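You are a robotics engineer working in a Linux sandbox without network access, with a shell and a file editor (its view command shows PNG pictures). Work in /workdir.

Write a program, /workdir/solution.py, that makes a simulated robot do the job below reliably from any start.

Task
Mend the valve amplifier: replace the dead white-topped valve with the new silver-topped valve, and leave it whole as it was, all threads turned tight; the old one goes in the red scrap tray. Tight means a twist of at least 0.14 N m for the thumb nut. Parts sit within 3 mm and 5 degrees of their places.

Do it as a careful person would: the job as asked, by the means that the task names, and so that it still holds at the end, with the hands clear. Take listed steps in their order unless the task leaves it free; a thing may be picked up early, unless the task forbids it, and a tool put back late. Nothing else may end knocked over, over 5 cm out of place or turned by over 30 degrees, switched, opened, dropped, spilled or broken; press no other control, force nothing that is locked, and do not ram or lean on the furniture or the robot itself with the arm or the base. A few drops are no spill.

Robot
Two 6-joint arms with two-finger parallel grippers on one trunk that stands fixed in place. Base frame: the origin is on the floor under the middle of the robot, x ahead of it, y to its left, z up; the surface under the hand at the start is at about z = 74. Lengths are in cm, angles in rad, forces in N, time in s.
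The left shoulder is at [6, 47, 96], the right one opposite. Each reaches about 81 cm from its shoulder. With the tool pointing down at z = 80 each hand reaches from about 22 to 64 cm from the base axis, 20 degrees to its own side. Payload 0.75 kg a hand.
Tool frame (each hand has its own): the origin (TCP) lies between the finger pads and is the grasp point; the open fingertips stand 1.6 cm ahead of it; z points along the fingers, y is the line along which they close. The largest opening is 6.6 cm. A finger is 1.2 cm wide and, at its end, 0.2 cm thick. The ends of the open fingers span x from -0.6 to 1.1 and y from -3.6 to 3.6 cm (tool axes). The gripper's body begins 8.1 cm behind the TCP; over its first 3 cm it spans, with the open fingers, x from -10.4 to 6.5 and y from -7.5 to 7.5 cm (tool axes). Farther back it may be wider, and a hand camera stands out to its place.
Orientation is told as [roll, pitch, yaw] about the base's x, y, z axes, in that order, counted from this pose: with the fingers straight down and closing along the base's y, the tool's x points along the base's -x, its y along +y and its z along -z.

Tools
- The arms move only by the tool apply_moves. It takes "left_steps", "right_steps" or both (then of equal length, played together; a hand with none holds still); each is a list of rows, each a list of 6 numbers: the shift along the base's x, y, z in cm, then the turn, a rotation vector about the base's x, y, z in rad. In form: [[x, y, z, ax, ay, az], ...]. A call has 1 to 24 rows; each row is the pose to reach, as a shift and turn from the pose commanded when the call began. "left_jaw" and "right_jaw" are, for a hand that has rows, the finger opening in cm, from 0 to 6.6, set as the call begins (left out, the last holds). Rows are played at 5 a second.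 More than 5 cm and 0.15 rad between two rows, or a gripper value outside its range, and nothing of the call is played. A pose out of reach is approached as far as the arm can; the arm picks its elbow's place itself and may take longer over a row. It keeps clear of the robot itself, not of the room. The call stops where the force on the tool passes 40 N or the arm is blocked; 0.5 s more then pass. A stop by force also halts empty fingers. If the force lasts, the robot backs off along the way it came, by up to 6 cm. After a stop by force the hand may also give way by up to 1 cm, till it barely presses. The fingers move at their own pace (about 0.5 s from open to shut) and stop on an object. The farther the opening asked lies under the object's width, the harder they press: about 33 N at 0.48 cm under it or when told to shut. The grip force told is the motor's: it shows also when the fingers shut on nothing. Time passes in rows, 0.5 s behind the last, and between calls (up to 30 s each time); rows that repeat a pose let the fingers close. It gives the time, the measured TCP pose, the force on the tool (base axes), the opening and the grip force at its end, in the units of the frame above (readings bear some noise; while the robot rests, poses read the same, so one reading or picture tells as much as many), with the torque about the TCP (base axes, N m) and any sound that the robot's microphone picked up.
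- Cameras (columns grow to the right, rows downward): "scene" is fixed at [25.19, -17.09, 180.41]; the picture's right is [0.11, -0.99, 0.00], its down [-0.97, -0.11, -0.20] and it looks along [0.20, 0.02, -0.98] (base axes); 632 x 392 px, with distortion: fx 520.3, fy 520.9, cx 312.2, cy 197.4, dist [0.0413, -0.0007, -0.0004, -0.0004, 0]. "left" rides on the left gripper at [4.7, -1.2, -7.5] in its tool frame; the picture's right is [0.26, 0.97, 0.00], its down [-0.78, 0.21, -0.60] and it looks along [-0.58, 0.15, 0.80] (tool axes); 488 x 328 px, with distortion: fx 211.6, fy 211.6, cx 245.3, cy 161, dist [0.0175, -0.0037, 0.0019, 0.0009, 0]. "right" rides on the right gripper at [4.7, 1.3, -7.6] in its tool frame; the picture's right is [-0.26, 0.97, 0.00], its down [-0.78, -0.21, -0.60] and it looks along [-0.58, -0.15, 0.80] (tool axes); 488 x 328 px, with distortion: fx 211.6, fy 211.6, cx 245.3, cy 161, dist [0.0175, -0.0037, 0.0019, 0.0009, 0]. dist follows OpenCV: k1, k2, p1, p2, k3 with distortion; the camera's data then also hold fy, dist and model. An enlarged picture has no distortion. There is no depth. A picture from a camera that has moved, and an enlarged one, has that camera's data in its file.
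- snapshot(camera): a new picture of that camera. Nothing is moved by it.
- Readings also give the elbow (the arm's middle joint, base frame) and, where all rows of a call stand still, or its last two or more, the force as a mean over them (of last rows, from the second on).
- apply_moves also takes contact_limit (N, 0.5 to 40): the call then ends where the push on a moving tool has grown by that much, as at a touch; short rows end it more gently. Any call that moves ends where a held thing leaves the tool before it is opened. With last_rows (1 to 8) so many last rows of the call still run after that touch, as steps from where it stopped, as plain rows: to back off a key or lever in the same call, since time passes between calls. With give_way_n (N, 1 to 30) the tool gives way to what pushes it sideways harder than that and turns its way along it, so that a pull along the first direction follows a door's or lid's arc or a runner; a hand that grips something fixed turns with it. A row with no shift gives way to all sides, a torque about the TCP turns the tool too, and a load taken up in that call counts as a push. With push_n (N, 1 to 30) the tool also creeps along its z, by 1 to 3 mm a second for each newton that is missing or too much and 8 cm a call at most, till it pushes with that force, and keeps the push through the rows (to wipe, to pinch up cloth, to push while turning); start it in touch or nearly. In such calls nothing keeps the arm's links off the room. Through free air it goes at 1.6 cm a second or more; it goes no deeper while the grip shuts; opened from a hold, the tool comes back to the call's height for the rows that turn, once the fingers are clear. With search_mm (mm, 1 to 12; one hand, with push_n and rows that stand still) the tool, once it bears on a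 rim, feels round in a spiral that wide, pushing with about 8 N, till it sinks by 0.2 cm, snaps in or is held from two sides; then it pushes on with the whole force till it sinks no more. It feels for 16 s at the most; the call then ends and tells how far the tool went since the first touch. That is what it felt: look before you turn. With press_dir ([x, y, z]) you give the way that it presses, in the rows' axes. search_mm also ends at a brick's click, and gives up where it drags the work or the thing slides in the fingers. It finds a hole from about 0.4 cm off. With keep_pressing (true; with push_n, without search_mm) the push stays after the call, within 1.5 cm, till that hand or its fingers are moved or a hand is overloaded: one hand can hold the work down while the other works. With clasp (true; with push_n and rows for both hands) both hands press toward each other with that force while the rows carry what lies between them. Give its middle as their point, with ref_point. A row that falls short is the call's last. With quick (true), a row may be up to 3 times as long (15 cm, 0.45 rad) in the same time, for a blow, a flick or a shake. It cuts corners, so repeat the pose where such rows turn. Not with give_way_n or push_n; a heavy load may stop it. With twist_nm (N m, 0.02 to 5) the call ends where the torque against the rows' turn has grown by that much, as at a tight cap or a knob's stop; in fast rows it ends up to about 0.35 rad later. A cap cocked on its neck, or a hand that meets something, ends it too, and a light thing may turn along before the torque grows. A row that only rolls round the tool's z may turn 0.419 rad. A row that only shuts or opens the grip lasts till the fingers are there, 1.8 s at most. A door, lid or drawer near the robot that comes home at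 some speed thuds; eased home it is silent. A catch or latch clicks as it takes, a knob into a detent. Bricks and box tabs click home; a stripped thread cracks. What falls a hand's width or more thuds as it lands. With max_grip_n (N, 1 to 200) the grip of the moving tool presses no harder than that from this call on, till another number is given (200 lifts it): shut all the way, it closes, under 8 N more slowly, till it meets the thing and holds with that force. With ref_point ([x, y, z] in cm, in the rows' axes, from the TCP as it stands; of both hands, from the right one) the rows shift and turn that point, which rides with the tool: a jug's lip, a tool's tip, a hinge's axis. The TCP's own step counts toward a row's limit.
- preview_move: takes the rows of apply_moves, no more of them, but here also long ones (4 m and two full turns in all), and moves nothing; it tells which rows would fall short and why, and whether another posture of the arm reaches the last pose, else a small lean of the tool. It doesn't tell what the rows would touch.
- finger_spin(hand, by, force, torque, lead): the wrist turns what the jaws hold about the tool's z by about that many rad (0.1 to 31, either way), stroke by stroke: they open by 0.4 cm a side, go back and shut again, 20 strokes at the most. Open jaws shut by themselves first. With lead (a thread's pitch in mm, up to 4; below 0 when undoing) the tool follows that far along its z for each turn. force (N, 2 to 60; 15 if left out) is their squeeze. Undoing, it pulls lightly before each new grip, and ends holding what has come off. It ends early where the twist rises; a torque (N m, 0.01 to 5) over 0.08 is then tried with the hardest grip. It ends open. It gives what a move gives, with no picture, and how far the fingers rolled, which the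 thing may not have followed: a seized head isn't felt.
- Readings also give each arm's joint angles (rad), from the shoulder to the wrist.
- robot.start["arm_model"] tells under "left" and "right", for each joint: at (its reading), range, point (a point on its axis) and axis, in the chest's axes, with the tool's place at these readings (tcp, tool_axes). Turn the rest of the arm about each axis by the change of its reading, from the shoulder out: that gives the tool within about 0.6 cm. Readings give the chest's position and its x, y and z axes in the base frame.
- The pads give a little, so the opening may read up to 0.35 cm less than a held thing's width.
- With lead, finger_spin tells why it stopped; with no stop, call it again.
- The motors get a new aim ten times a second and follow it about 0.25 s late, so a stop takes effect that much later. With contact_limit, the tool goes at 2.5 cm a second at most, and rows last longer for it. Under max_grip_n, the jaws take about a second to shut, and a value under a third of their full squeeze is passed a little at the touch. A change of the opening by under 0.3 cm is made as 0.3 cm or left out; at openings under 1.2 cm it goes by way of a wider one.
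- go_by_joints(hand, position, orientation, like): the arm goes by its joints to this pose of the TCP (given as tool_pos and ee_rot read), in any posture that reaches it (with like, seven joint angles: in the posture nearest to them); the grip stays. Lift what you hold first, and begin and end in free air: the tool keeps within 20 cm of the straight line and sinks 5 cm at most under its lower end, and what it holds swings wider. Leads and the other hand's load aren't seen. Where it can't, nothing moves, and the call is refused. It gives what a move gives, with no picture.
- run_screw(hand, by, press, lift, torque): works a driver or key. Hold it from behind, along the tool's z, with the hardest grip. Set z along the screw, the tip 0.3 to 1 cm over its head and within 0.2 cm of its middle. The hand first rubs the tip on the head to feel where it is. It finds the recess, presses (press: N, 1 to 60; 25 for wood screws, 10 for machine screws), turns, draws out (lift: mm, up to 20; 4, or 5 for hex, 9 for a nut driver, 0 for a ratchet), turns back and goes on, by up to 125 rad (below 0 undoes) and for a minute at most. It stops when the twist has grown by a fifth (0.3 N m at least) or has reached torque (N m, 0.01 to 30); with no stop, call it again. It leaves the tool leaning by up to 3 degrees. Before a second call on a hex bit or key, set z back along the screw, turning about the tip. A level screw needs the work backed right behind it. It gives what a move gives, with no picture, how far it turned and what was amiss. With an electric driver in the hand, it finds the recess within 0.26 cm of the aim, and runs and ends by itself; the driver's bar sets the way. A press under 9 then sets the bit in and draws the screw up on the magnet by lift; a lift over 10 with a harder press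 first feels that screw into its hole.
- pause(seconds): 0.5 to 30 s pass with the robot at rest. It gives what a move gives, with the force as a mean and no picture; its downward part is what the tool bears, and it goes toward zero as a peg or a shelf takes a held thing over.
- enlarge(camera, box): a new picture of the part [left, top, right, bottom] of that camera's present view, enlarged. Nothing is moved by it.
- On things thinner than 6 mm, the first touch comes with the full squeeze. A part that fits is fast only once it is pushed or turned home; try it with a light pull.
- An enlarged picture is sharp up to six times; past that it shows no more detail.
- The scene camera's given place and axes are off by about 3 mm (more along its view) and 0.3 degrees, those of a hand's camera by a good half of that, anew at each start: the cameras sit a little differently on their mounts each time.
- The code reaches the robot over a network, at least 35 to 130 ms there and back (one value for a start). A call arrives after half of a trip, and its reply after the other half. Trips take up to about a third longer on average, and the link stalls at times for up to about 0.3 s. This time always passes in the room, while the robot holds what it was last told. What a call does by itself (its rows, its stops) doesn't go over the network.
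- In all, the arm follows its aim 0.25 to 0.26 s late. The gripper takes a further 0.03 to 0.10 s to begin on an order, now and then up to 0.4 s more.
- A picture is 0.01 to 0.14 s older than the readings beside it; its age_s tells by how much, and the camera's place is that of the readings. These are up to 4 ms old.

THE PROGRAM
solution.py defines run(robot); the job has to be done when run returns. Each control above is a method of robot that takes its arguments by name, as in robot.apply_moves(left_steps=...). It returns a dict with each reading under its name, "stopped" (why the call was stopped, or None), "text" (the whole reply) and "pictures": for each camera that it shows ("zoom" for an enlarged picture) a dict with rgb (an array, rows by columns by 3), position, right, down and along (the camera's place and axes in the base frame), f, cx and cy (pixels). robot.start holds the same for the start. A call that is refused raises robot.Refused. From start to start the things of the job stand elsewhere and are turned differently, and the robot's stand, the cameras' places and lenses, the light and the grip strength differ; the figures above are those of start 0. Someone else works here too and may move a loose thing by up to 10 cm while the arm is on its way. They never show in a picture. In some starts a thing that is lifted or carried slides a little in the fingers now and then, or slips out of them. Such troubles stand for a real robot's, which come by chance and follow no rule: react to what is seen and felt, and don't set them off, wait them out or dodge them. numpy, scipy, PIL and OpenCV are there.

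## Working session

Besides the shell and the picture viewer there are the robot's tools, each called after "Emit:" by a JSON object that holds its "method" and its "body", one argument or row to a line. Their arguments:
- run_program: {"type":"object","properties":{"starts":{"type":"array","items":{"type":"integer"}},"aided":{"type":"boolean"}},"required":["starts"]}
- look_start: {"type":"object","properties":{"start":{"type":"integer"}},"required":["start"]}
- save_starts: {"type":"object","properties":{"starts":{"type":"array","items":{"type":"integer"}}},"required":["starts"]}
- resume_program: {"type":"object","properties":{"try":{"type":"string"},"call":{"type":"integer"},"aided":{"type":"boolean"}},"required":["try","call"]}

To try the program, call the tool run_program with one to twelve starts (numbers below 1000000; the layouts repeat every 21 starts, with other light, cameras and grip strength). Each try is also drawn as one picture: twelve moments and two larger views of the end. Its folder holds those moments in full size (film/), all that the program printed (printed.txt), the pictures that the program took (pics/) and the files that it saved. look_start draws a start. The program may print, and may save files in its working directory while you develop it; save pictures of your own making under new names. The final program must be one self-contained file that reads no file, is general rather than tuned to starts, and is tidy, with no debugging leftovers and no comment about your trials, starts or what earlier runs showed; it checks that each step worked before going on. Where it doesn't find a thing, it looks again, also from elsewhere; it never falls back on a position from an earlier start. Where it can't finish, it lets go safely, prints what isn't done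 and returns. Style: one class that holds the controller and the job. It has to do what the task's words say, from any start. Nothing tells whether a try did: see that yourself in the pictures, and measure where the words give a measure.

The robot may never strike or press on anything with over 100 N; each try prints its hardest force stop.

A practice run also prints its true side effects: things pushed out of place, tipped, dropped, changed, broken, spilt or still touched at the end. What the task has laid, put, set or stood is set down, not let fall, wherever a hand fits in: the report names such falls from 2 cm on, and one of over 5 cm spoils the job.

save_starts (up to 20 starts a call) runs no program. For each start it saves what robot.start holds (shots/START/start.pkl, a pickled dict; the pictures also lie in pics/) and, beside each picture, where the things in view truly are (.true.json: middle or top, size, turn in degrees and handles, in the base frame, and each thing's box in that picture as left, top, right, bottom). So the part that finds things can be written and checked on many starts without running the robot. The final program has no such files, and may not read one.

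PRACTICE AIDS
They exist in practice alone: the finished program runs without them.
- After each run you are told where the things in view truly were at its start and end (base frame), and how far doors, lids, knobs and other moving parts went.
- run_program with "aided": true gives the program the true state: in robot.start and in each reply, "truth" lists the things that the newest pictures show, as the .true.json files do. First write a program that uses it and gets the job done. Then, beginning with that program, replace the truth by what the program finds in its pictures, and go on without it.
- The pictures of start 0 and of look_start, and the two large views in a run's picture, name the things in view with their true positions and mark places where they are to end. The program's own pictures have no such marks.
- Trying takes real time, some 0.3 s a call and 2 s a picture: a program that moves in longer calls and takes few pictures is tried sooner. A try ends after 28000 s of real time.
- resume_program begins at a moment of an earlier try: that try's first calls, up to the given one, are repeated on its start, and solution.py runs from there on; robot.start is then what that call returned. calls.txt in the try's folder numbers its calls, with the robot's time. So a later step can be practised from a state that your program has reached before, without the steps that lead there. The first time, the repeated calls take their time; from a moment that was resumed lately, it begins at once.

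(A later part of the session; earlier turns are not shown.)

```bash
cd /workdir; cat src/h_job.py; cat dev/harness.py; cat dev/ed.py; cat dev/build.sh; cat dev/sum.sh
```

```text
    # ----------------------------------------------------------------------------------------------- job

    def survey(self):
        """Calibrate the cameras and find the amplifier, the block, the new valve and the tray."""
        for hand in self.left, self.right:
            self.stand_by(hand)
            self.calibrate(hand)
        self.find_amplifier(self.right)
        for name in 'block', 'new valve', 'tray':
            self.recall(self.things[name])

    def stand_valve(self):
        """Pick the new valve up slantwise and stand it in the block, where it can be taken from above."""
        valve, block = self.things['new valve'], self.things['block']
        grips = [(3 * (slant - .95), grip_pose(VALVE.waist, 0, -slant) @ pose(-.2 * EZ)) for slant in (.95, 1.1)]
        goals = [(0, block.T @ pose(BLOCK_Z * EZ) @ turned(yaw)) for yaw in headings(24)]
        hand, seat = self.fetch(valve, grips, goals, [self.right], easy=3)
        seat = self.engage(hand, seat)
        self.push_home(hand, seat, 2)
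        self.release(hand, seat)

    def nut_grip(self, nut):
        """The grip on a nut on its stud: the lower the nut, the higher, to stay off the cage."""
        return grip_pose(NUT.hold + (NUT_Z + LEAD * THREAD - nut.T[2, 3]) / 2, 0) @ TIPS

    def park(self, name, spot):
        """Take a part off the amplifier and stand it on the table."""
        thing = self.things[name]
        self.recall(thing)
        if thing.T is None or thing.T[2, 3] > DECK_Z - 1:
            self.set_down(*self.fetch(thing, self.grips(thing.sort), self.parking(thing, spot)))

    def wound(self, hand, T, grip, angle):
        """A round part's pose, turned so that the last joint reads an angle in a grip on it."""
        return T @ turned(hand.side * (self.solve(hand, T @ grip)[5] - angle))

    def stroke(self, hand, angle):
        """Turn the last joint to an angle while the others rest."""
        rest = self.eased(hand)
        self.play(hand, [rest, rest + ROLL * (angle - rest[5])])

    def spin(self, hand, nut, way):
        """Give a nut a full stroke: way is 1 to tighten and -1 to undo."""
        self.pinch(hand, nut)
        self.stroke(hand, way * hand.side * STROKE)
        nut.screwed += 2 * way * STROKE
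        nut.T = shifted(nut.seat, LEAD * np.clip(THREAD - nut.screwed, 0, THREAD) * EZ)

    def centre(self, hand, nut, within):
        grip = self.nut_grip(nut)
        nut.T = self.wound(hand, nut.T, grip, self.joints(hand)[5])
        self.trim(hand, nut.T @ grip, moved(inv(grip), NUT.middle), within=within)

    def regrip(self, hand, nut, angle):
        """Open the fingers and turn them back to an angle, keeping them round a nut and above the cage."""
        self.set_jaw(hand, NUT.opening)
        self.centre(hand, nut, .02)
        self.stroke(hand, angle)
        self.centre(hand, nut, .008)

    def reach_nut(self, nut, way):
        """Put a hand round a nut on its stud, wound up for a stroke."""
        grip = self.nut_grip(nut)
        hand = self.use(min(self.hands, key=lambda hand: 3 * (hand is self.left) + self.effort(
            hand, self.wound(hand, nut.T, grip, 0) @ grip, NUT.opening, self.scene(without=nut), NUT.entry, NUT.askew)))
        nut.T = self.wound(hand, nut.T, grip, -way * hand.side * STROKE)
        self.approach(hand, nut, grip)
        return hand

    def undo(self, name, spot):
        """Spin a thumb nut off its stud and stand it on the table."""
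        nut = self.things[name]
        self.recall(nut)
        if nut.fitted:
            hand = self.reach_nut(nut, -1)
            for _ in range(12):
                self.spin(hand, nut, -1)
                if nut.screwed < -STROKE and self.comes_off(hand, nut):
                    break
                self.regrip(hand, nut, hand.side * STROKE)
            else:
                raise Trouble(f'the {name} does not come off')
        self.park(name, spot)

    def comes_off(self, hand, nut):
        """Pull lightly at a nut in the fingers, and keep it if it follows."""
        grip = self.nut_grip(nut)
        seat = nut.T = self.wound(hand, nut.T, grip, self.joints(hand)[5])
        self.grasp(hand, nut, grip)
        for _ in range(2):
            self.rise(hand, 1.2, .3)
        nut.fitted = self.height_over(hand, seat) < .5
        if nut.fitted:
            hand.held, nut.T = None, seat
        return not nut.fitted

    def do_up(self, name):
        """Start a thumb nut on its stud and spin it down tight."""
        nut = self.things[name]
        self.recall(nut)
        if nut.fitted:
            hand = self.reach_nut(nut, 1)
        else:
            hand, _ = self.fetch(nut, self.grips(NUT), [(0, nut.seat @ turned(yaw)) for yaw in headings(8)])
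            self.engage(hand, self.wound(hand, nut.seat, inv(hand.grip), -hand.side * STROKE))
            hand.held, nut.fitted, nut.screwed, nut.T = None, True, 0, shifted(nut.seat, LEAD * THREAD * EZ)
            self.roll(hand, hand.side * STROKE - hand.command[5])
            nut.screwed = 2 * STROKE
            self.regrip(hand, nut, -hand.side * STROKE)
        for _ in range(10):
            if nut.screwed + 3 * STROKE < THREAD:
                self.spin(hand, nut, 1)
            elif self.tighten(hand, nut):
                self.set_jaw(hand, NUT.opening)
                return self.rise(hand, 4)
            self.regrip(hand, nut, -hand.side * STROKE)
        raise Trouble(f'the {name} does not get tight')

    def tighten(self, hand, nut):
        """Turn a nut on in small steps, for a stroke at the most, and tell whether it has got tight.

        The twist as read includes the wrist's friction. Weak fingers may slip before it is well over the least.
        """
        twists = [0] * 7
        self.pinch(hand, nut)
        while hand.side * hand.command[5] < STROKE - .25:
            self.roll(hand, hand.side * (.09 if max(twists[-2:]) > .11 else .25))
            twists.append(self.twist(hand))
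            if np.mean(twists[-2:]) > TIGHT + .11 or np.mean(twists[-7:]) > TIGHT + .03:
                return True
        return False

    def find_dead(self):
        """Tell the dead valve by its white top; a silver top mirrors the room and is mostly dark."""
        hand, valves = self.use(self.right), [self.things[side + ' valve'] for side in ('right', 'left')]
        for yaw in np.pi / 2, -np.pi / 2, 0:
            self.travel(hand, grip_pose(18, yaw, -.2), jaw=6.6)
            view = self.sight(hand)[0]
            tops = [moved(valve.T, square(.5, .1) + 7 * EZ) for valve in valves]
            if in_sight(view, np.vstack(tops), self.screens(hand)).all():
                light = [np.percentile(colours(view, top).sum(1), 30) for top in tops]
                if max(light) > 1.5 * min(light):
                    self.dead = valves[int(np.argmax(light))]
                    self.things['new valve'].seat = self.dead.seat
                    return
        raise Trouble('the dead valve cannot be told from the good one')

    def hand_over(self, valve):
        """Pull a valve from its socket with the right hand, and pass it to the left one."""
        right, left = self.hands
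        middle = pose(moved(inv(self.bench()), [34, 2, 92]))
        goals = [(0, middle @ turned(yaw) @ VALVE.rests[0] @ turned(roll))
                 for yaw in (-1.6, -2, -2.4) for roll in headings(8)]
        _, goal = self.fetch(valve, self.grips(VALVE), goals, [right])
        self.travel(right, goal @ inv(right.grip))
        self.sight(right)
        T, grip = self.where(right) @ right.grip, grip_pose(1.2, 0, -1.8)
        valve.T, valve.unrest = T @ turned(np.arctan2(-T[2, 1], -T[2, 0])), .4
        self.approach(left, valve, grip, .6)
        self.grasp(left, valve, grip)
        self.set_jaw(right, 5)
        right.held = None
        self.glide(right, self.where(right) @ pose(-7 * EZ), 1.5)
        self.stand_by(right)

    def scrap(self, may_wait):
        """Lay the dead valve in the tray, which only the left hand reaches.

        If it has fallen among the parts on the table, it may wait there till they are back in their places.
        """
        valve, tray, holds = self.dead, self.things['tray'], self.holds(VALVE, np.pi / 2)
        lying = [pose(.75 * EZ) @ turned(yaw) @ pose(-1.85 * EX) @ VALVE.rests[0] for yaw in (np.pi / 2, -np.pi / 2)]
        self.recall(tray)
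        self.recall(valve)
        if valve.T is not None:
            x, y, z = np.abs(moved(inv(tray.T) @ valve.T, VALVE.middle))
            if z < 3 and (may_wait or x < 4 and y < 6):
                return
        if valve.fitted or self.right.held is valve and tilt(self.right.grip) > 2.6:
            self.hand_over(valve)
        self.fetch(valve, holds, [(0, tray.T @ T) for T in lying], [self.left])
        self.travel(self.left, pose(tray.T[:3, 3] + 16 * EZ) @ grip_pose(0, -np.pi / 2))
        self.forget(tray, tray.T)
        self.recall(tray)
        self.set_down(*self.fetch(valve, holds, [(0, tray.T @ T) for T in lying], [self.left]))

    def refit(self, name, force):
        """Take a part from the table and push it home on its seat, a long one the way round that it was."""
        thing = self.things[name]
        yaws = (0, np.pi) if thing.sort.folds else headings(8)
        goals = [(yaw * thing.sort.folds, thing.seat @ turned(yaw)) for yaw in yaws]
        hand, seat = self.fetch(thing, self.grips(thing.sort), goals)
        seat = self.engage(hand, seat, feel=thing.sort is VALVE)
        self.push_home(hand, seat, force)
        thing.fitted = True
        self.release(hand, seat)

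    def plug_in(self):
        """Plug the new valve in, after standing it up again if it has fallen."""
        valve = self.things['new valve']
        self.recall(valve)
        if tilt(self.right.grip) < 2.6 if valve.T is None else tilt(valve.T) > .5:
            self.stand_valve()
        self.refit(valve.name, 20)

    def steps(self):
        return [('find the things', self.survey),
                ('stand the new valve up', self.stand_valve),
                ('undo the right nut', self.undo, 'right nut', (-11, -21)),
                ('undo the left nut', self.undo, 'left nut', (-11, -15.5)),
                ('lift the cage off', self.park, 'cage', (-17, 2)),
                ('pull the right cap', self.park, 'right cap', (-16, -14.5)),
                ('pull the left cap', self.park, 'left cap', (-16, -19.5)),
                ('lift the retainer off', self.park, 'retainer', (-8, -33)),
                ('find the dead valve', self.find_dead),
                ('take the dead valve out', self.scrap, True),
                ('plug the new valve in', self.plug_in),
                ('put the retainer back', self.refit, 'retainer', 4),
                ('push the left cap on', self.refit, 'left cap', 20),
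                ('push the right cap on', self.refit, 'right cap', 20),
                ('put the cage back', self.refit, 'cage', 4),
                ('tighten the right nut', self.do_up, 'right nut'),
                ('tighten the left nut', self.do_up, 'left nut'),
                ('put the dead valve in the tray', self.scrap, False)]

    def recover(self):
        """After a trouble, note what has left the fingers, and get the hands off the work."""
        self.cov[42:, 42:] += np.diag([.4, .4, 0, .015]) ** 2
        for hand in self.hands:
            hand.balked.append(self.where(hand))
            if hand.held and abs(self.width(hand) - hand.held.sort.width) > .5:
                hand.held.last, hand.held.fitted, hand.held = self.where(hand)[:3, 3], False, None
            with suppress(Trouble, self.robot.Refused):
                if not hand.held and self.width(hand) < 6:
                    self.set_jaw(hand, min(6.6, self.width(hand) + 1.2))
                if hand.adrift:
                    self.anchor(hand)
                if self.where(hand)[2, 3] < 18:
                    self.rise(hand, 3)

    def attempt(self, step, *arguments):
        """Do a step, and after a trouble take it up again from where things then are."""
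        for _ in range(7):
            try:
                step(*arguments)
                return True
            except (Trouble, self.robot.Refused) as trouble:
                print(f'Trouble: {trouble}.')
                self.recover()
        return False

    def withdraw(self, hand):
        """Lay down what a hand still holds, and take the hand clear."""
        if hand.held:
            self.park(hand.held.name, (-14, -24))
        self.stand_by(hand)

    def mend(self):
        steps = self.steps()
        while steps and self.attempt(*steps[0][1:]):
            steps.pop(0)
        for hand in self.hands:
            self.attempt(self.withdraw, hand)
        print('Not done: ' + ', '.join(step[0] for step in steps) + '.' if steps else 'The amplifier is mended.')


def run(robot):
    Mender(robot).mend()

# ================================================================ development harness
import pickle, time, sys, os
np.set_printoptions(precision=2, suppress=True, linewidth=200)
SORTS = {k.name: k for k in (NUT, CAP, CAGE, RETAINER, VALVE, BLOCK, TRAY, AMPLIFIER)}
class Logged:
    def __init__(s, robot):
        s.r = robot; s.start = robot.start; s.Refused = robot.Refused; s.f = open('log.pkl', 'wb'); s.n = 0; s.truth = None
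        s.put('start', {}, robot.start)
    def put(s, name, k, r):
        r = dict(r); r.pop('pictures', None)
        pickle.dump((s.n, name, k, r), s.f); s.f.flush(); s.n += 1
    def note(s, **k):
        pickle.dump((s.n - 1, 'note', k, {}), s.f); s.f.flush()
    def __getattr__(s, name):
        def f(**k):
            r = getattr(s.r, name)(**k); s.put(name, k, r)
            if name == 'enlarge': s.truth = r.get('truth')
            if r.get('heard'): log('     heard:', r['heard'], 'call', s.n - 1)
            if r.get('stopped') or 'out of reach' in r['text']:
                log('     STOPPED:', r['stopped'], [l for l in r['text'].split('\n') if not l.startswith(('left_', 'right_', 'chest'))])
            return r
        return f
def draw(view, items, colours=((0, 255, 0), (255, 0, 255), (0, 255, 255))):
    im = np.ascontiguousarray(view.rgb[:, :, ::-1]).copy()
    for (body, T, screens), c in zip(items, colours):
        for u in outline(body, T, view, screens).pixels: cv2.circle(im, (int(u[0] * 8), int(u[1] * 8)), 4, c, -1, cv2.LINE_AA, 3)
    return im
_make_view = make_view
def make_view(picture, T, cast):
    v = _make_view(picture, T, cast); v.rgb = picture['rgb']; return v
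_print = print; LOG = []; STRICT = False
def log(*a):
    with open('log.txt', 'a') as f: _print(*a, file=f)
_recognise = recognise
def recognise(sort, view, screens, *a, **k):
    t = time.time(); f = _recognise(sort, view, screens, *a, **k)
    if hasattr(view, 'nv') and not hasattr(view, 'T0'):
        log(f'  v{view.nv} recognise {sort.name} {f.score:.2f}', *((f.T[:3, 3], f.T[:3, 2], f'n{f.support:.0f}') if f.score else ()), f'{time.time()-t:.1f}s')
        if f.score: cv2.imwrite(f's{view.nv:03d}.jpg', draw(view, [(sort.shape, f.T, screens)]))
    return f
_tint = tint
def tint(view, points, colour):
    t = _tint(view, points, colour)
    if len(points) <= 121: log(f'  v{view.nv} tint {t.sum()/121:.2f} of {len(points)}')
    return t
class Dev(Mender):
    nv = 0; base = 0
    def say(self, *a): log(f'[{self.now["time"]:.0f}s c{self.robot.n - 1 + self.base}]', *a)
    def look(self, hand, focus=None, radius=None):
        v = super().look(hand, focus, radius); v.nv = self.nv; self.nv += 1; self.last = v
        cv2.imwrite(f'v{v.nv:03d}.png', v.rgb[:, :, ::-1])
        self.robot.note(nv=v.nv, view=hand.name, T=v.T, tool=self.where(hand), w=self.width(hand), f=v.f, c=v.c, cast=v.cast, bench=self.bench(), mount=hand.mount,
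                        held=hand.held and hand.held.name, grip=hand.grip, things={n: (t.sort.name, t.T, t.fitted) for n, t in self.things.items()})
        return v
    def calibrate(self, hand):
        m = hand.mount; f = super().calibrate(hand); log('  mount', hand.name, f'{f.score:.2f}', hand.mount[:3, 3] - m[:3, 3]); return f
    def locate(self, hand, views, *a, **k):
        before = self.where(hand); t = time.time(); f = super().locate(hand, views, *a, **k); d = gap(inv(f.T) @ before, before)
        log(f'  v{views[0].nv} locate {hand.name[0]} {f.score:.2f} n{f.support:.0f} far {f.surprise*2:.1f}', d[:3], np.degrees(d[3:]).round(1), '' if f.good else 'BAD')
        for v in views:
            self.robot.note(nv=v.nv, Tfit=v.T, score=f.score, good=f.good)
            cv2.imwrite(f'd{v.nv:03d}.jpg', draw(v, [(self.scene(), pose() if f.good else f.T, self.screens(hand))]))
        return f
    def spot(self, hand, thing, view, *a, **k):
        T = thing.T; f = super().spot(hand, thing, view, *a, **k); d = gap(f.T, T)
        log(f'  v{view.nv} spot {thing.name} {f.score:.2f} n{f.support:.0f}', f.T[:3, 3], 'by', d[:3], np.degrees(d[3:]).round(1), '' if f.good else 'BAD')
        cv2.imwrite(f'p{view.nv:03d}.jpg', draw(view, [(thing.sort.shape, f.T, self.screens(hand))]))
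        return f
    def inspect(self, hand, views, *a, **k):
        f = super().inspect(hand, views, *a, **k); d = offset(inv(self.where(hand)) @ f.T @ inv(hand.taken), pose(), PAD)
        log(f'  v{views[-1].nv} inspect {hand.held.name} {f.score:.2f} n{f.support:.0f}', d[:3], np.degrees(d[3:]).round(1), '' if f.good else 'BAD')
        cv2.imwrite(f'i{views[-1].nv:03d}.jpg', draw(views[-1], [(hand.held.sort.shape, f.T, self.screens(hand, False)), (self.scene(), pose(), self.screens(hand))]))
        return f
    def force(self, hand): return np.array(self.now[hand.name + '_contact_force'])
    def plan(self, thing, *a, **k):
        t = time.time(); p = super().plan(thing, *a, **k)
        self.say('plan', thing.name, f'{p.cost:.2f} {time.time()-t:.1f}s', *((p.hand.name, self.solve(p.hand, thing.T @ p.grip) if thing.T is not None else '', '->', p.goal[:3, 3], self.solve(p.hand, p.goal @ p.grip)) if p.cost < np.inf else ()))
        return p
    def trim(self, hand, goal, point=PAD, *a, **k):
        e = lambda: moved(self.where(hand), point) - moved(goal, point); a0 = e(); n = self.robot.n; super().trim(hand, goal, point, *a, **k)
        log('  trim', a0, '->', e(), np.degrees(gap(self.where(hand), goal)[3:]).round(1), self.robot.n - n, 'calls')
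    def settle(self, hand, goal, point, *a, **k):
        super().settle(hand, goal, point, *a, **k); log('  settled', moved(self.where(hand), point) - moved(goal, point), self.force(hand))
    def grasp(self, hand, thing, *a, **k):
        try: return super().grasp(hand, thing, *a, **k)
        finally: self.say('grasp', thing.name, self.width(hand), self.force(hand))
    def height_over(self, hand, seat):
        m = hand.held.sort.mouth; j = moved(self.where(hand) @ hand.grip, m) - moved(seat, m); h = super().height_over(hand, seat)
        self.say(f'height {hand.held.name} seen {h:.2f} joints', j, 'force', self.force(hand)); return h
    def release(self, hand, T):
        self.say('release', hand.held.name, 'off', gap(self.where(hand) @ hand.grip, T)[:3], 'force', self.force(hand)); return super().release(hand, T)
    def recover(self):
        import traceback; self.say('RECOVER', traceback.format_exc().strip().split('\n')[-1]); super().recover()
    def attempt(self, step, *a):
        if STRICT: step(*a); return True
        return super().attempt(step, *a)
    def go(self, first, last=99):
        for k, (label, step, *a) in list(enumerate(self.steps()))[first:last]:
            self.say(f'==== {k} {label}'); 
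            if not self.attempt(step, *a): self.say('GAVE UP'); break
            self.save(str(k + 1))
        if last == 99:
            for hand in self.hands: self.attempt(self.withdraw, hand)
            self.say('END')
    def tighten(self, hand, nut):
        n = self.robot.n; self.twists = []; r = super().tighten(hand, nut); self.say('tighten', r, np.array(self.twists), self.width(hand), self.now[hand.name + '_gripper_force']); return r
    def roll(self, hand, *a, **k):
        super().roll(hand, *a, **k); self.twists.append(self.now[hand.name + '_torque'][2])
    twists = []
    def play(self, hand, commands, jaw=None):
        q0, c0 = self.joints(hand), hand.command
        try: super().play(hand, commands, jaw)
        finally: self.robot.note(play=hand.name, q0=q0, c0=c0, q=self.joints(hand), c=hand.command, way=hand.way.copy(), rows=len(commands), jaw=jaw, held=hand.held and hand.held.name, by=[sys._getframe(i).f_code.co_name for i in (1, 2, 3)], t=self.now['time'])
    def seek_seated(self, hand, thing):
        r = super().seek_seated(hand, thing)
        if r: self.say('SEATED', thing.name, thing.T[:3, 3])
        return r
    def stroke(self, hand, angle):
        z = self.where(hand)[2, 3]; r = super().stroke(hand, angle)
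        self.say('stroke', f'{self.joints(hand)[5]:.2f}', self.width(hand), self.now[hand.name + '_torque'][2], self.force(hand), f'tips {z - 1.68 - NUT_Z:.2f} -> {self.where(hand)[2, 3] - 1.68 - NUT_Z:.2f}')
        return r
    def save(self, name):
        st = {k: v for k, v in self.__dict__.items() if k not in ('robot', 'last')}; st['now'] = {k: v for k, v in self.now.items() if k != 'pictures'}
        st['base'] = self.robot.n - 1 + self.base; pickle.dump(st, open(f'state_{name}.pkl', 'wb')); self.say('CHECKPOINT', name)
    @classmethod
    def resume(cls, robot, path):
        s = cls.__new__(cls); s.__dict__.update(pickle.load(open(path, 'rb'))); s.robot = robot
        for t in s.things.values(): t.sort = SORTS[t.sort.name]; t.__dict__.setdefault('unrest', .04)
        for h in s.hands: h.__dict__.setdefault('balked', [])
        return s
    def true(self, *words):
        for t in self.robot.truth or []:
            if any(w in t['name'] for w in words): log('     truth', t['name'], np.array(t['centre']) - self.bench()[:3, 3], t.get('yaw'), t.get('tilt'))
def sub(path,a,b,cnt=1):
    path='/workdir/'+path; s=open(path).read(); assert a in s,(path,a); open(path,'w').write(s.replace(a,b,cnt))
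def cut(path,a,b,new):
    path='/workdir/'+path; s=open(path).read(); i=s.index(a); j=s.index(b,i) if b else len(s); open(path,'w').write(s[:i]+new+s[j:])
A,B,C,D,E,F,G,H=['src/'+n+'.py' for n in 'a_geometry b_shapes c_models d_vision e_control f_sensing g_handling h_job'.split()]
HAR='dev/harness.py'
#!/bin/bash
# build.sh [experiment file]: dev solution = sources + harness + experiment
cd /workdir; cat src/[a-h]_*.py > dev/job.py; cat dev/job.py dev/harness.py > dev/devjob.py
if [ -n "$1" ]; then cat dev/devjob.py $1 > solution.py; python3 -m py_compile solution.py; fi
#!/bin/bash
# sum.sh PREFIX: one block per run with troubles
for d in /workdir/runs/$1*; do echo "## $(basename $d): $(grep -c . $d/log.txt) lines, last: $(grep -v CHECKP $d/log.txt | grep '^\[' | tail -1 | cut -c1-60)"
awk '/====/{step=$0; sub(/.*==== /,"",step)} /RECOVER|GAVE UP|tighten (True|False)|heard.*(thud|crack|clat|break|smash)|STOPPED/ && !/left the tool.*time:/ {print "   (" step ") " $0}' $d/log.txt | sed 's/  */ /g; s/<run_path>.//; s/Trouble: //; s/; the commanded pose.*//; s/stopped in row//; s/ arm was stopped//' | cut -c1-${2:-170} | head -${3:-14}; done
```

```bash
cd /workdir; cat src/a_geometry.py src/f_sensing.py; cat dev/mock.py; cat /tmp/t1.py /tmp/t8.py
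```

```text
"""Mend the valve amplifier.

The amplifier is taken apart from the top (thumb nuts, cage, caps, retainer), the dead valve is laid in
the scrap tray, the new valve is stood up in the wooden block and plugged in, and all is put back.

The arms are soft and read their pose some degrees wrong, so edge models of the parts are fitted to the
hand cameras' pictures: the amplifier tells where a hand truly is, and a held part how it sits in the
fingers. Lengths are in cm, angles in rad, forces in N; poses are 4 x 4 matrices.
"""
from contextlib import suppress
from functools import lru_cache
from itertools import product, takewhile
from types import SimpleNamespace as Record

import cv2
import numpy as np
from scipy.spatial import ConvexHull
from scipy.spatial.transform import Rotation

# ---------------------------------------------------------------------------------------------- geometry

EX, EY, EZ = np.eye(3)
DOWN = np.diag([-1., 1., -1.])
norm = np.linalg.norm


def unit(v):
    return v / np.maximum(norm(v, axis=-1, keepdims=True), 1e-9)


def rot(v):
    return cv2.Rodrigues(np.array(v, float))[0]


def rvec(R):
    return Rotation.from_matrix(R).as_rotvec()


def wrapped(angle, period=2 * np.pi):
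    return (angle + period / 2) % period - period / 2


def pose(p=(0, 0, 0), R=np.eye(3)):
    T = np.eye(4)
    T[:3, :3], T[:3, 3] = R, p
    return T


def turned(yaw):
    return pose(R=rot(yaw * EZ))


def inv(T):
    return pose(-T[:3, :3].T @ T[:3, 3], T[:3, :3].T)


def moved(T, points):
    return np.asarray(points, float) @ T[:3, :3].T + T[:3, 3]


def gap(goal, T):
    """Shift and rotation vector, in the outer axes, that take T to goal."""
    return np.r_[goal[:3, 3] - T[:3, 3], rvec(goal[:3, :3] @ T[:3, :3].T)]


def shifted(T, step):
    return pose(T[:3, 3] + step[:3], T[:3, :3] if len(step) == 3 else rot(step[3:]) @ T[:3, :3])


def nudged(T, step, about):
    """T after a shift and a turn about a point, all in T's own axes."""
    R = rot(step[3:])
    return T @ pose(about + step[:3] - R @ about, R)


def offset(T, origin, about):
    """The step by which nudged takes origin to T."""
    D = inv(origin) @ T
    return np.r_[moved(D, about) - about, rvec(D[:3, :3])]


def tilt(T):
    return np.arccos(np.clip(T[2, 2], -1, 1))


def headings(count):
    return np.arange(count) * 2 * np.pi / count


def square(radius, step):
    """Level offsets that fill a square."""
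    ticks = np.arange(-round(radius / step), round(radius / step) + 1) * step
    return np.array(list(product(ticks, ticks, [0])))


    # -------------------------------------------------------------------------------------------- seeing

    def look(self, hand, focus=None, radius=None):
        """A view from a hand's camera: all of it, or enlarged to a ball round a point."""
        T, corners = self.where(hand) @ hand.mount, np.r_[0, 0, hand.size]
        if focus is not None:
            ahead = moved(inv(T), focus)
            half = np.clip(radius * hand.f / max(ahead[2], 1) / hand.size[1], 1 / 12, 1 / 2) * hand.size
            middle = np.clip(project(hand, ahead), half, hand.size - half)
            corners = np.r_[middle - half, middle + half]
        reply = self.robot.enlarge(camera=hand.name, box=[round(corner) for corner in corners])
        return make_view(reply['pictures']['zoom'], T, hand.cast)

    def screens(self, hand, held=True):
        """What of the robot, and of its load, may hide things from a hand's camera."""
        T = self.where(hand)
        screens = [(shape(finger_solids(self.width(hand))), T), (shape(self.other_hand(hand)), pose())]
        return screens + [(hand.held.sort.shape, T @ hand.grip)] if held and hand.held else screens

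    def calibrate(self, hand):
        """Find where the camera sits on the hand, from the fingers in its picture."""
        T = self.where(hand)
        view = self.look(hand, moved(T, EZ), 3.5)
        cov = np.diag([.17, .17, .17, .002, .002, .002]) ** 2
        found = match(finger_edges(self.width(hand)), T, cov, view, about=hand.mount[:3, 3])
        if found.score > .5:
            hand.mount = inv(found.T) @ view.T
        return found

    def locate(self, hand, views, slack=1.):
        """Learn where a hand is from how the amplifier and the block show in its views."""
        believed, origin = self.where(hand), np.zeros(3)

        def apparent(state):
            return offset(believed @ inv(self.where(hand, state=state)), pose(), origin)

        self.cov[42:, 42:] += np.diag([.01, .01, 0, .0007]) ** 2
        H = np.array([apparent(self.state + 1e-4 * change) / 1e-4 for change in np.eye(46)]).T
        S = H @ self.cov @ H.T + np.diag([.03, .03, .03, .001, .001, .001]) ** 2
        pieces, screens = list(CHASSIS), self.screens(hand)
        for thing in self.things.values():
            if thing.T is not None and (thing.fitted or thing.sort is BLOCK):
                pieces += placed(thing.sort.shape.pieces, thing.T)
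            elif thing.T is not None:
                screens.append((thing.sort.shape, thing.T))
        body = shape(pieces)
        found = match(body, pose(), S * slack ** 2, views[0], screens)
        if len(views) > 1:
            found = fit(body, pose(), 4 * S * slack ** 2, views, screens, start=found.T)
        found.good = found.score > .4 + 4 / max(found.support, 1)
        if found.good:
            gain = self.cov @ H.T @ np.linalg.inv(S)
            after = np.linalg.inv(np.linalg.inv(found.cov) + np.linalg.inv(S) * (1 - .25 / slack ** 2))
            self.cov = self.cov - gain @ (S - after) @ gain.T
            for _ in range(3):
                remaining = self.where(hand) @ inv(believed) @ found.T
                self.state = self.state + gain @ offset(remaining, pose(), origin)
        for view in views:
            view.T = self.where(hand) @ hand.mount
        return found

    def inspect(self, hand, views):
        """Measure how the held part sits in the fingers: about as it was taken, unless it has clearly slid."""
        sort, T, fingers = hand.held.sort, self.where(hand), self.screens(hand, held=False)
        pad, fits = moved(inv(hand.taken), PAD), []
        for shifts, pitch in ([.12, .025, .08], .015), ([.5, .025, .9], .12):
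            cov = doubt(hand.taken, shifts, [.005, pitch, .005])
            found = match(sort.shape, T @ hand.taken, cov, views[-1], fingers, pad, tries=600)
            fits.append(fit(sort.shape, T @ hand.taken, 4 * cov, views, fingers, pad, (3, 3), found.T))
        slid = fits[1].score > fits[0].score + .07
        found = fits[int(slid)]
        found.good = found.score > .35
        if found.good:
            hand.grip = inv(T) @ found.T
            hand.taken = hand.grip if slid else hand.taken
        return found

    def sight(self, hand, focus=None, radius=3., slack=1.):
        """Look, all round and closely at a point, and learn where the hand and what it holds are."""
        views = [self.look(hand)] + ([] if focus is None else [self.look(hand, focus, radius)])
        self.locate(hand, views, slack)
        if hand.held:
            self.inspect(hand, views)
        return views

    def spot(self, hand, thing, view, spread=.35, height=None):
        """Measure a thing that should be near its known place. One that rests on something keeps its height."""
        sort, screens = thing.sort, self.screens(hand) + [(self.scene(without=thing), pose())]
        height = thing.unrest if height is None else height
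        swing = .001 if is_round(sort, thing.T) else spread / min(6, 2 * sort.span)
        cov = doubt(thing.T, [spread, spread, height], [height / 10, height / 10, swing])
        found = match(sort.shape, thing.T, cov, view, screens, sort.middle, tries=600)
        found.good = found.score > .85 * sort.clear
        if found.good and not thing.fitted:
            step = np.r_[moved(found.T, sort.middle) - moved(thing.T, sort.middle), gap(found.T, thing.T)[3:]]
            axes = np.kron(np.eye(2), thing.T[:3, :3].T)
            thing.T = nudged(thing.T, axes @ (step * [1, 1, 0, 0, 0, 1]), sort.middle) if height < .1 else found.T
        return found

    def seek(self, hand, thing, view, centre, radius):
        """Look closely at the patches of a thing's colour that a view shows within a square, and within reach.

        A thing that has been lost may lie on top of another, or lean on it.
        """
        sort, screens = thing.sort, self.screens(hand) + [(self.scene(without=thing), pose())]
        floor = self.scene(without=thing, small=False) if radius < 20 else shape([])
        spots, best = patches(sort, view, screens, centre, radius, floor), sort.clear
        ahead = moved(self.bench(), spots)[:, 0]
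        for patch in spots[(ahead > NEAR_X - 6) & (ahead < FAR_X + 3)][:4]:
            close = self.look(hand, patch, 1.7 * sort.span + 1)
            found = recognise(sort, close, screens, patch)
            if found.support > 30:
                score, T, unrest = found.score, settled(found.T, sort, found.rest, patch[2] - sort.level), .04
                if thing.last is not None and sort.span > 3:
                    cov = doubt(T, [.8, .8, 1.2], [.15, .15, .1])
                    free = match(sort.shape, T, cov, close, screens, sort.middle, tries=4000)
                    if free.score > score + .08:
                        score, T, unrest = free.score, free.T, .4
                face = moved(T @ inv(found.rest), square(.5 * sort.size, .1 * sort.size) + sort.level * EZ)
                if score > best and tint(close, face[in_sight(close, face, screens)], sort.colour).sum() > len(face) / 5:
                    best, thing.T, thing.unrest = score, T, unrest
            if best > sort.clear + .15:
                break
        return thing.T is not None

    def seek_seated(self, hand, thing):
        """See whether a thing that was lost over a seat has dropped back onto it."""
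        sort, block = thing.sort, self.things['block']
        seats = [thing.seat] + [block.T @ pose(BLOCK_Z * EZ)] * (sort is VALVE) if block.T is not None else [thing.seat]
        for seat in seats:
            if seat is not None and thing.last is not None and norm(thing.last[:2] - seat[:2, 3]) < 4:
                thing.T = shifted(seat, .4 * sort.entry * EZ)
                found = self.spot(hand, thing, self.look(hand, moved(seat, sort.middle), sort.span + 2), .15, .5)
                if found.score > sort.clear and found.support > 25:
                    thing.T, thing.fitted = shifted(seat, (found.T - seat)[2, 3] * EZ), seat is thing.seat
                    return True
                thing.T = None
        return False

    def lookouts(self, hand):
        """Poses from which a hand's camera sees the table in front of the robot."""
        return [self.in_front(x, -y * hand.side, 108, 0, lean)
                for x, y, lean in ((33, 14, .12), (33, 14, -.15), (35, 36, -.15), (35, 36, .15))]

    def find_amplifier(self, hand):
        for k in range(len(self.lookouts(hand))):
            self.travel(hand, self.lookouts(hand)[k], jaw=6.6)
            view, screens = self.look(hand), self.screens(hand)
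            bench = self.bench()
            for patch in patches(AMPLIFIER, view, screens, view.T[:2, 3] + [20, 0], 36)[:3]:
                found, kept = recognise(AMPLIFIER, view, screens, patch, slack=7), (self.state.copy(), self.cov.copy())
                if found.score > .4 and found.support > 50:
                    T = bench @ found.T
                    self.state[42:] = T[0, 3], T[1, 3], 0, np.arctan2(T[1, 0], T[0, 0])
                    self.cov[42:, 42:] = np.diag([3, 3, .5, .1]) ** 2
                    if self.locate(hand, [self.look(hand)]).score > .62:
                        return
                    self.state, self.cov = kept
        raise Trouble('the amplifier was not found')

    def recall(self, thing):
        """Look for a thing if it is missing, first with the hand on the side where it was."""
        if thing.T is None and not self.holder(thing):
            leftward = thing.sort is TRAY if thing.last is None else moved(self.bench(), thing.last)[1] > 5
            if not any(self.find(self.use(hand), thing) for hand in self.hands[::-1 if leftward else 1]):
                raise Trouble(f'the {thing.name} was not found')

    def find(self, hand, thing):
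        """Look for a thing: round where it was last, then from one lookout after another."""
        middle = moved(inv(self.bench()), [42, -20 * hand.side, 74])
        places = [(lookout, middle, 30) for lookout in self.lookouts(hand)]
        if thing.last is not None:
            x, y, _ = moved(self.bench(), thing.last)
            above = [self.in_front(np.clip(x, 30, 50), y, 98, yaw) for yaw in (0, 2, -2)]
            places = [(T, thing.last, 16) for T in above if within_range(self.solve(hand, T))] + places
        for lookout, centre, radius in [(None, *places[0][1:])] + places:
            with suppress(Trouble):
                if lookout is not None:
                    self.travel(hand, lookout, jaw=6.6)
                view = self.sight(hand)[0]
                if self.seek_seated(hand, thing) or self.seek(hand, thing, view, centre, radius):
                    return True
        return False

import sys, pickle, json; sys.path.insert(0, '/workdir/dev')
from job import *
np.set_printoptions(precision=2, suppress=True, linewidth=200)
class R: Refused = KeyError
def mock(start):
    r = R(); r.start = pickle.load(open(f'/workdir/shots/{start}/start.pkl', 'rb')); m = Mender(r)
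    t = json.load(open(f'/workdir/shots/{start}/pics/000_scene.true.json')); t = t if isinstance(t, list) else t['things']
    y0 = {0:-15,11:-15,13:-15,17:-15,18:-15,15:-15,19:-15,1:-10,7:-10,8:-10,9:-10}.get(start, -5)
    m.state[42:44] = 50.7 if start in (15, 19) else 45.65, y0
    m.things['block'].T = pose([-.25, -22, 0]); m.things['tray'].T = pose([.3, 23.2, 0])
    return m
VALVES = {0:(46,-29.9,0),1:(33.6,-22.6,-119),2:(35,-31.5,102),3:(37.1,-30.9,-127),4:(54.2,-25.2,33),5:(58.5,-30.5,99),6:(61.4,-30.6,145),7:(54.4,-34.1,-67),8:(57.9,-35.2,28),9:(51.1,-30.2,-52),10:(53.1,-35.3,24),11:(57.2,-36.2,98),12:(32.3,1.4,-62),13:(53.4,-35.6,-55),14:(57.2,-26,-81),15:(56.6,-41.4,-109),16:(37.1,-33.7,-41),17:(54.9,-38.3,155),18:(30.9,-18.3,175),19:(35.5,-33.9,104)}
def lying(m, x, y, yaw):
    T = turned(np.radians(yaw)) @ VALVE.rests[0]
    return shifted(T, (moved(inv(m.bench()), [x, y, 74]) - moved(T, 2.85 * EZ)) * [1, 1, 0])
def state(run, k):
    import devjob
    class U(pickle.Unpickler):
        def find_class(s, m, n): return super().find_class('devjob' if 'run_path' in m else m, n)
    m = Mender.__new__(Mender); m.__dict__.update(U(open(f'/workdir/runs/{run}/state_{k}.pkl', 'rb')).load()); m.robot = R()
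    sorts = {k.name: k for k in (NUT, CAP, CAGE, RETAINER, VALVE, BLOCK, TRAY)}
    for t in m.things.values(): t.sort = sorts[t.sort.name]; t.__dict__.setdefault('unrest', .04)
    for h in m.hands: h.__dict__.setdefault('balked', [])
    return m
import sys, time; sys.path.insert(0, '/workdir/dev')
from mock import *
class Stop(Exception): pass
def trial(start, xyz=None):
    m = mock(start); v = m.things['new valve']; v.T = lying(m, *(xyz or VALVES[start])); out = []
    real = m.plan
    def plan(*a):
        t = time.time(); p = real(*a); out.append(f'plan {p.cost:.2f} {time.time()-t:.1f}s'); return p
    m.plan = plan
    def take(thing, p):
        if p.cost == np.inf: raise Trouble('no grip')
        m._p = p; return p.hand, p.goal
    m.take = take
    def set_down(hand, goal):
        v.T = goal; out.append(f'relaid by {hand.name} at {moved(m.bench(), goal[:3,3])[:2]} z {goal[:3,2]}')
    m.set_down = set_down
    m.forget = lambda thing, T: setattr(thing, 'T', T)
    m.use = lambda h: h
    m.travel = lambda hand, T, jaw=None: out.append(f'shove {hand.name} from {moved(m.bench(), T[:3,3])}')
    m.sight = m.glide = m.rise = lambda *a, **k: None
    def engage(*a): raise Stop
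    m.engage = engage
    t = time.time()
    try: m.stand_valve()
    except Stop: out.append('OK')
    except Trouble as e: out.append(f'FAIL {e}')
    return f'{start} {time.time()-t:.1f}s ' + '; '.join(out)
if __name__ == '__main__':
    from multiprocessing import Pool
    with Pool(4) as p:
        for r in p.imap(trial, range(20)): print(r, flush=True)
import sys, time; sys.path.insert(0, '/workdir/dev')
from mock import *
class Stop(Exception): pass
def stub(m, out):
    real = m.plan
    def plan(*a):
        t = time.time(); p = real(*a); out.append(f'{p.cost:.1f}'); return p
    m.plan = plan
    def take(thing, p):
        if p.cost == np.inf: raise Trouble('no grip')
        m._t = thing; return p.hand, p.goal
    m.take = take
    def set_down(hand, goal):
        m._t.T = goal; m._t.fitted = False; out.append(f'{m._t.name} by {hand.name} to {goal[:2,3].round(0)} slant {tilt(goal):.1f}')
    m.set_down = set_down
    def forget(thing, T):
        rest = min(thing.sort.rests, key=lambda r: abs(tilt(r) - tilt(T)))
        if not thing.sort.folds and .1 < tilt(rest) < 3:
            T = T @ turned(np.arctan2(-T[2, 1], -T[2, 0]))
        thing.T = settled(T, thing.sort, rest, 0)
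    m.forget = forget
    m.use = lambda h: h
    m.travel = lambda hand, T, jaw=None: out.append(f'travel {hand.name}')
    m.sight = m.glide = m.rise = lambda *a, **k: None
    def engage(*a, **k): raise Stop
    m.engage = engage
def parked(start, out):
    m = mock(start); stub(m, out); m.things['new valve'].T = m.things['block'].T @ pose(BLOCK_Z * EZ)
    for label, step, *a in m.steps()[2:8]: m.park(*a)
    return m
if __name__ == '__main__':
  for start in 0, 1, 2, 15:
    out = []; m = parked(start, out); print(start, '; '.join(out))
    for x, y, yaw in (-9, -3, 90), (-9, 5, 60), (-8, -10, 0), (5, -30, 0), (-24, 0, 90), (-10, 20, 0):
        out.clear(); m.dead = v = m.things['right valve']; v.fitted = False; v.T = pose([x, y, 0]) @ turned(np.radians(yaw)) @ pose(-1.85 * EX) @ VALVE.rests[0]
        t = time.time()
        try: m.scrap(False); out.append('OK')
        except Trouble as e: out.append(f'FAIL {e}')
        print('   ', (x, y, yaw), f'{time.time()-t:.0f}s', '; '.join(out))
```

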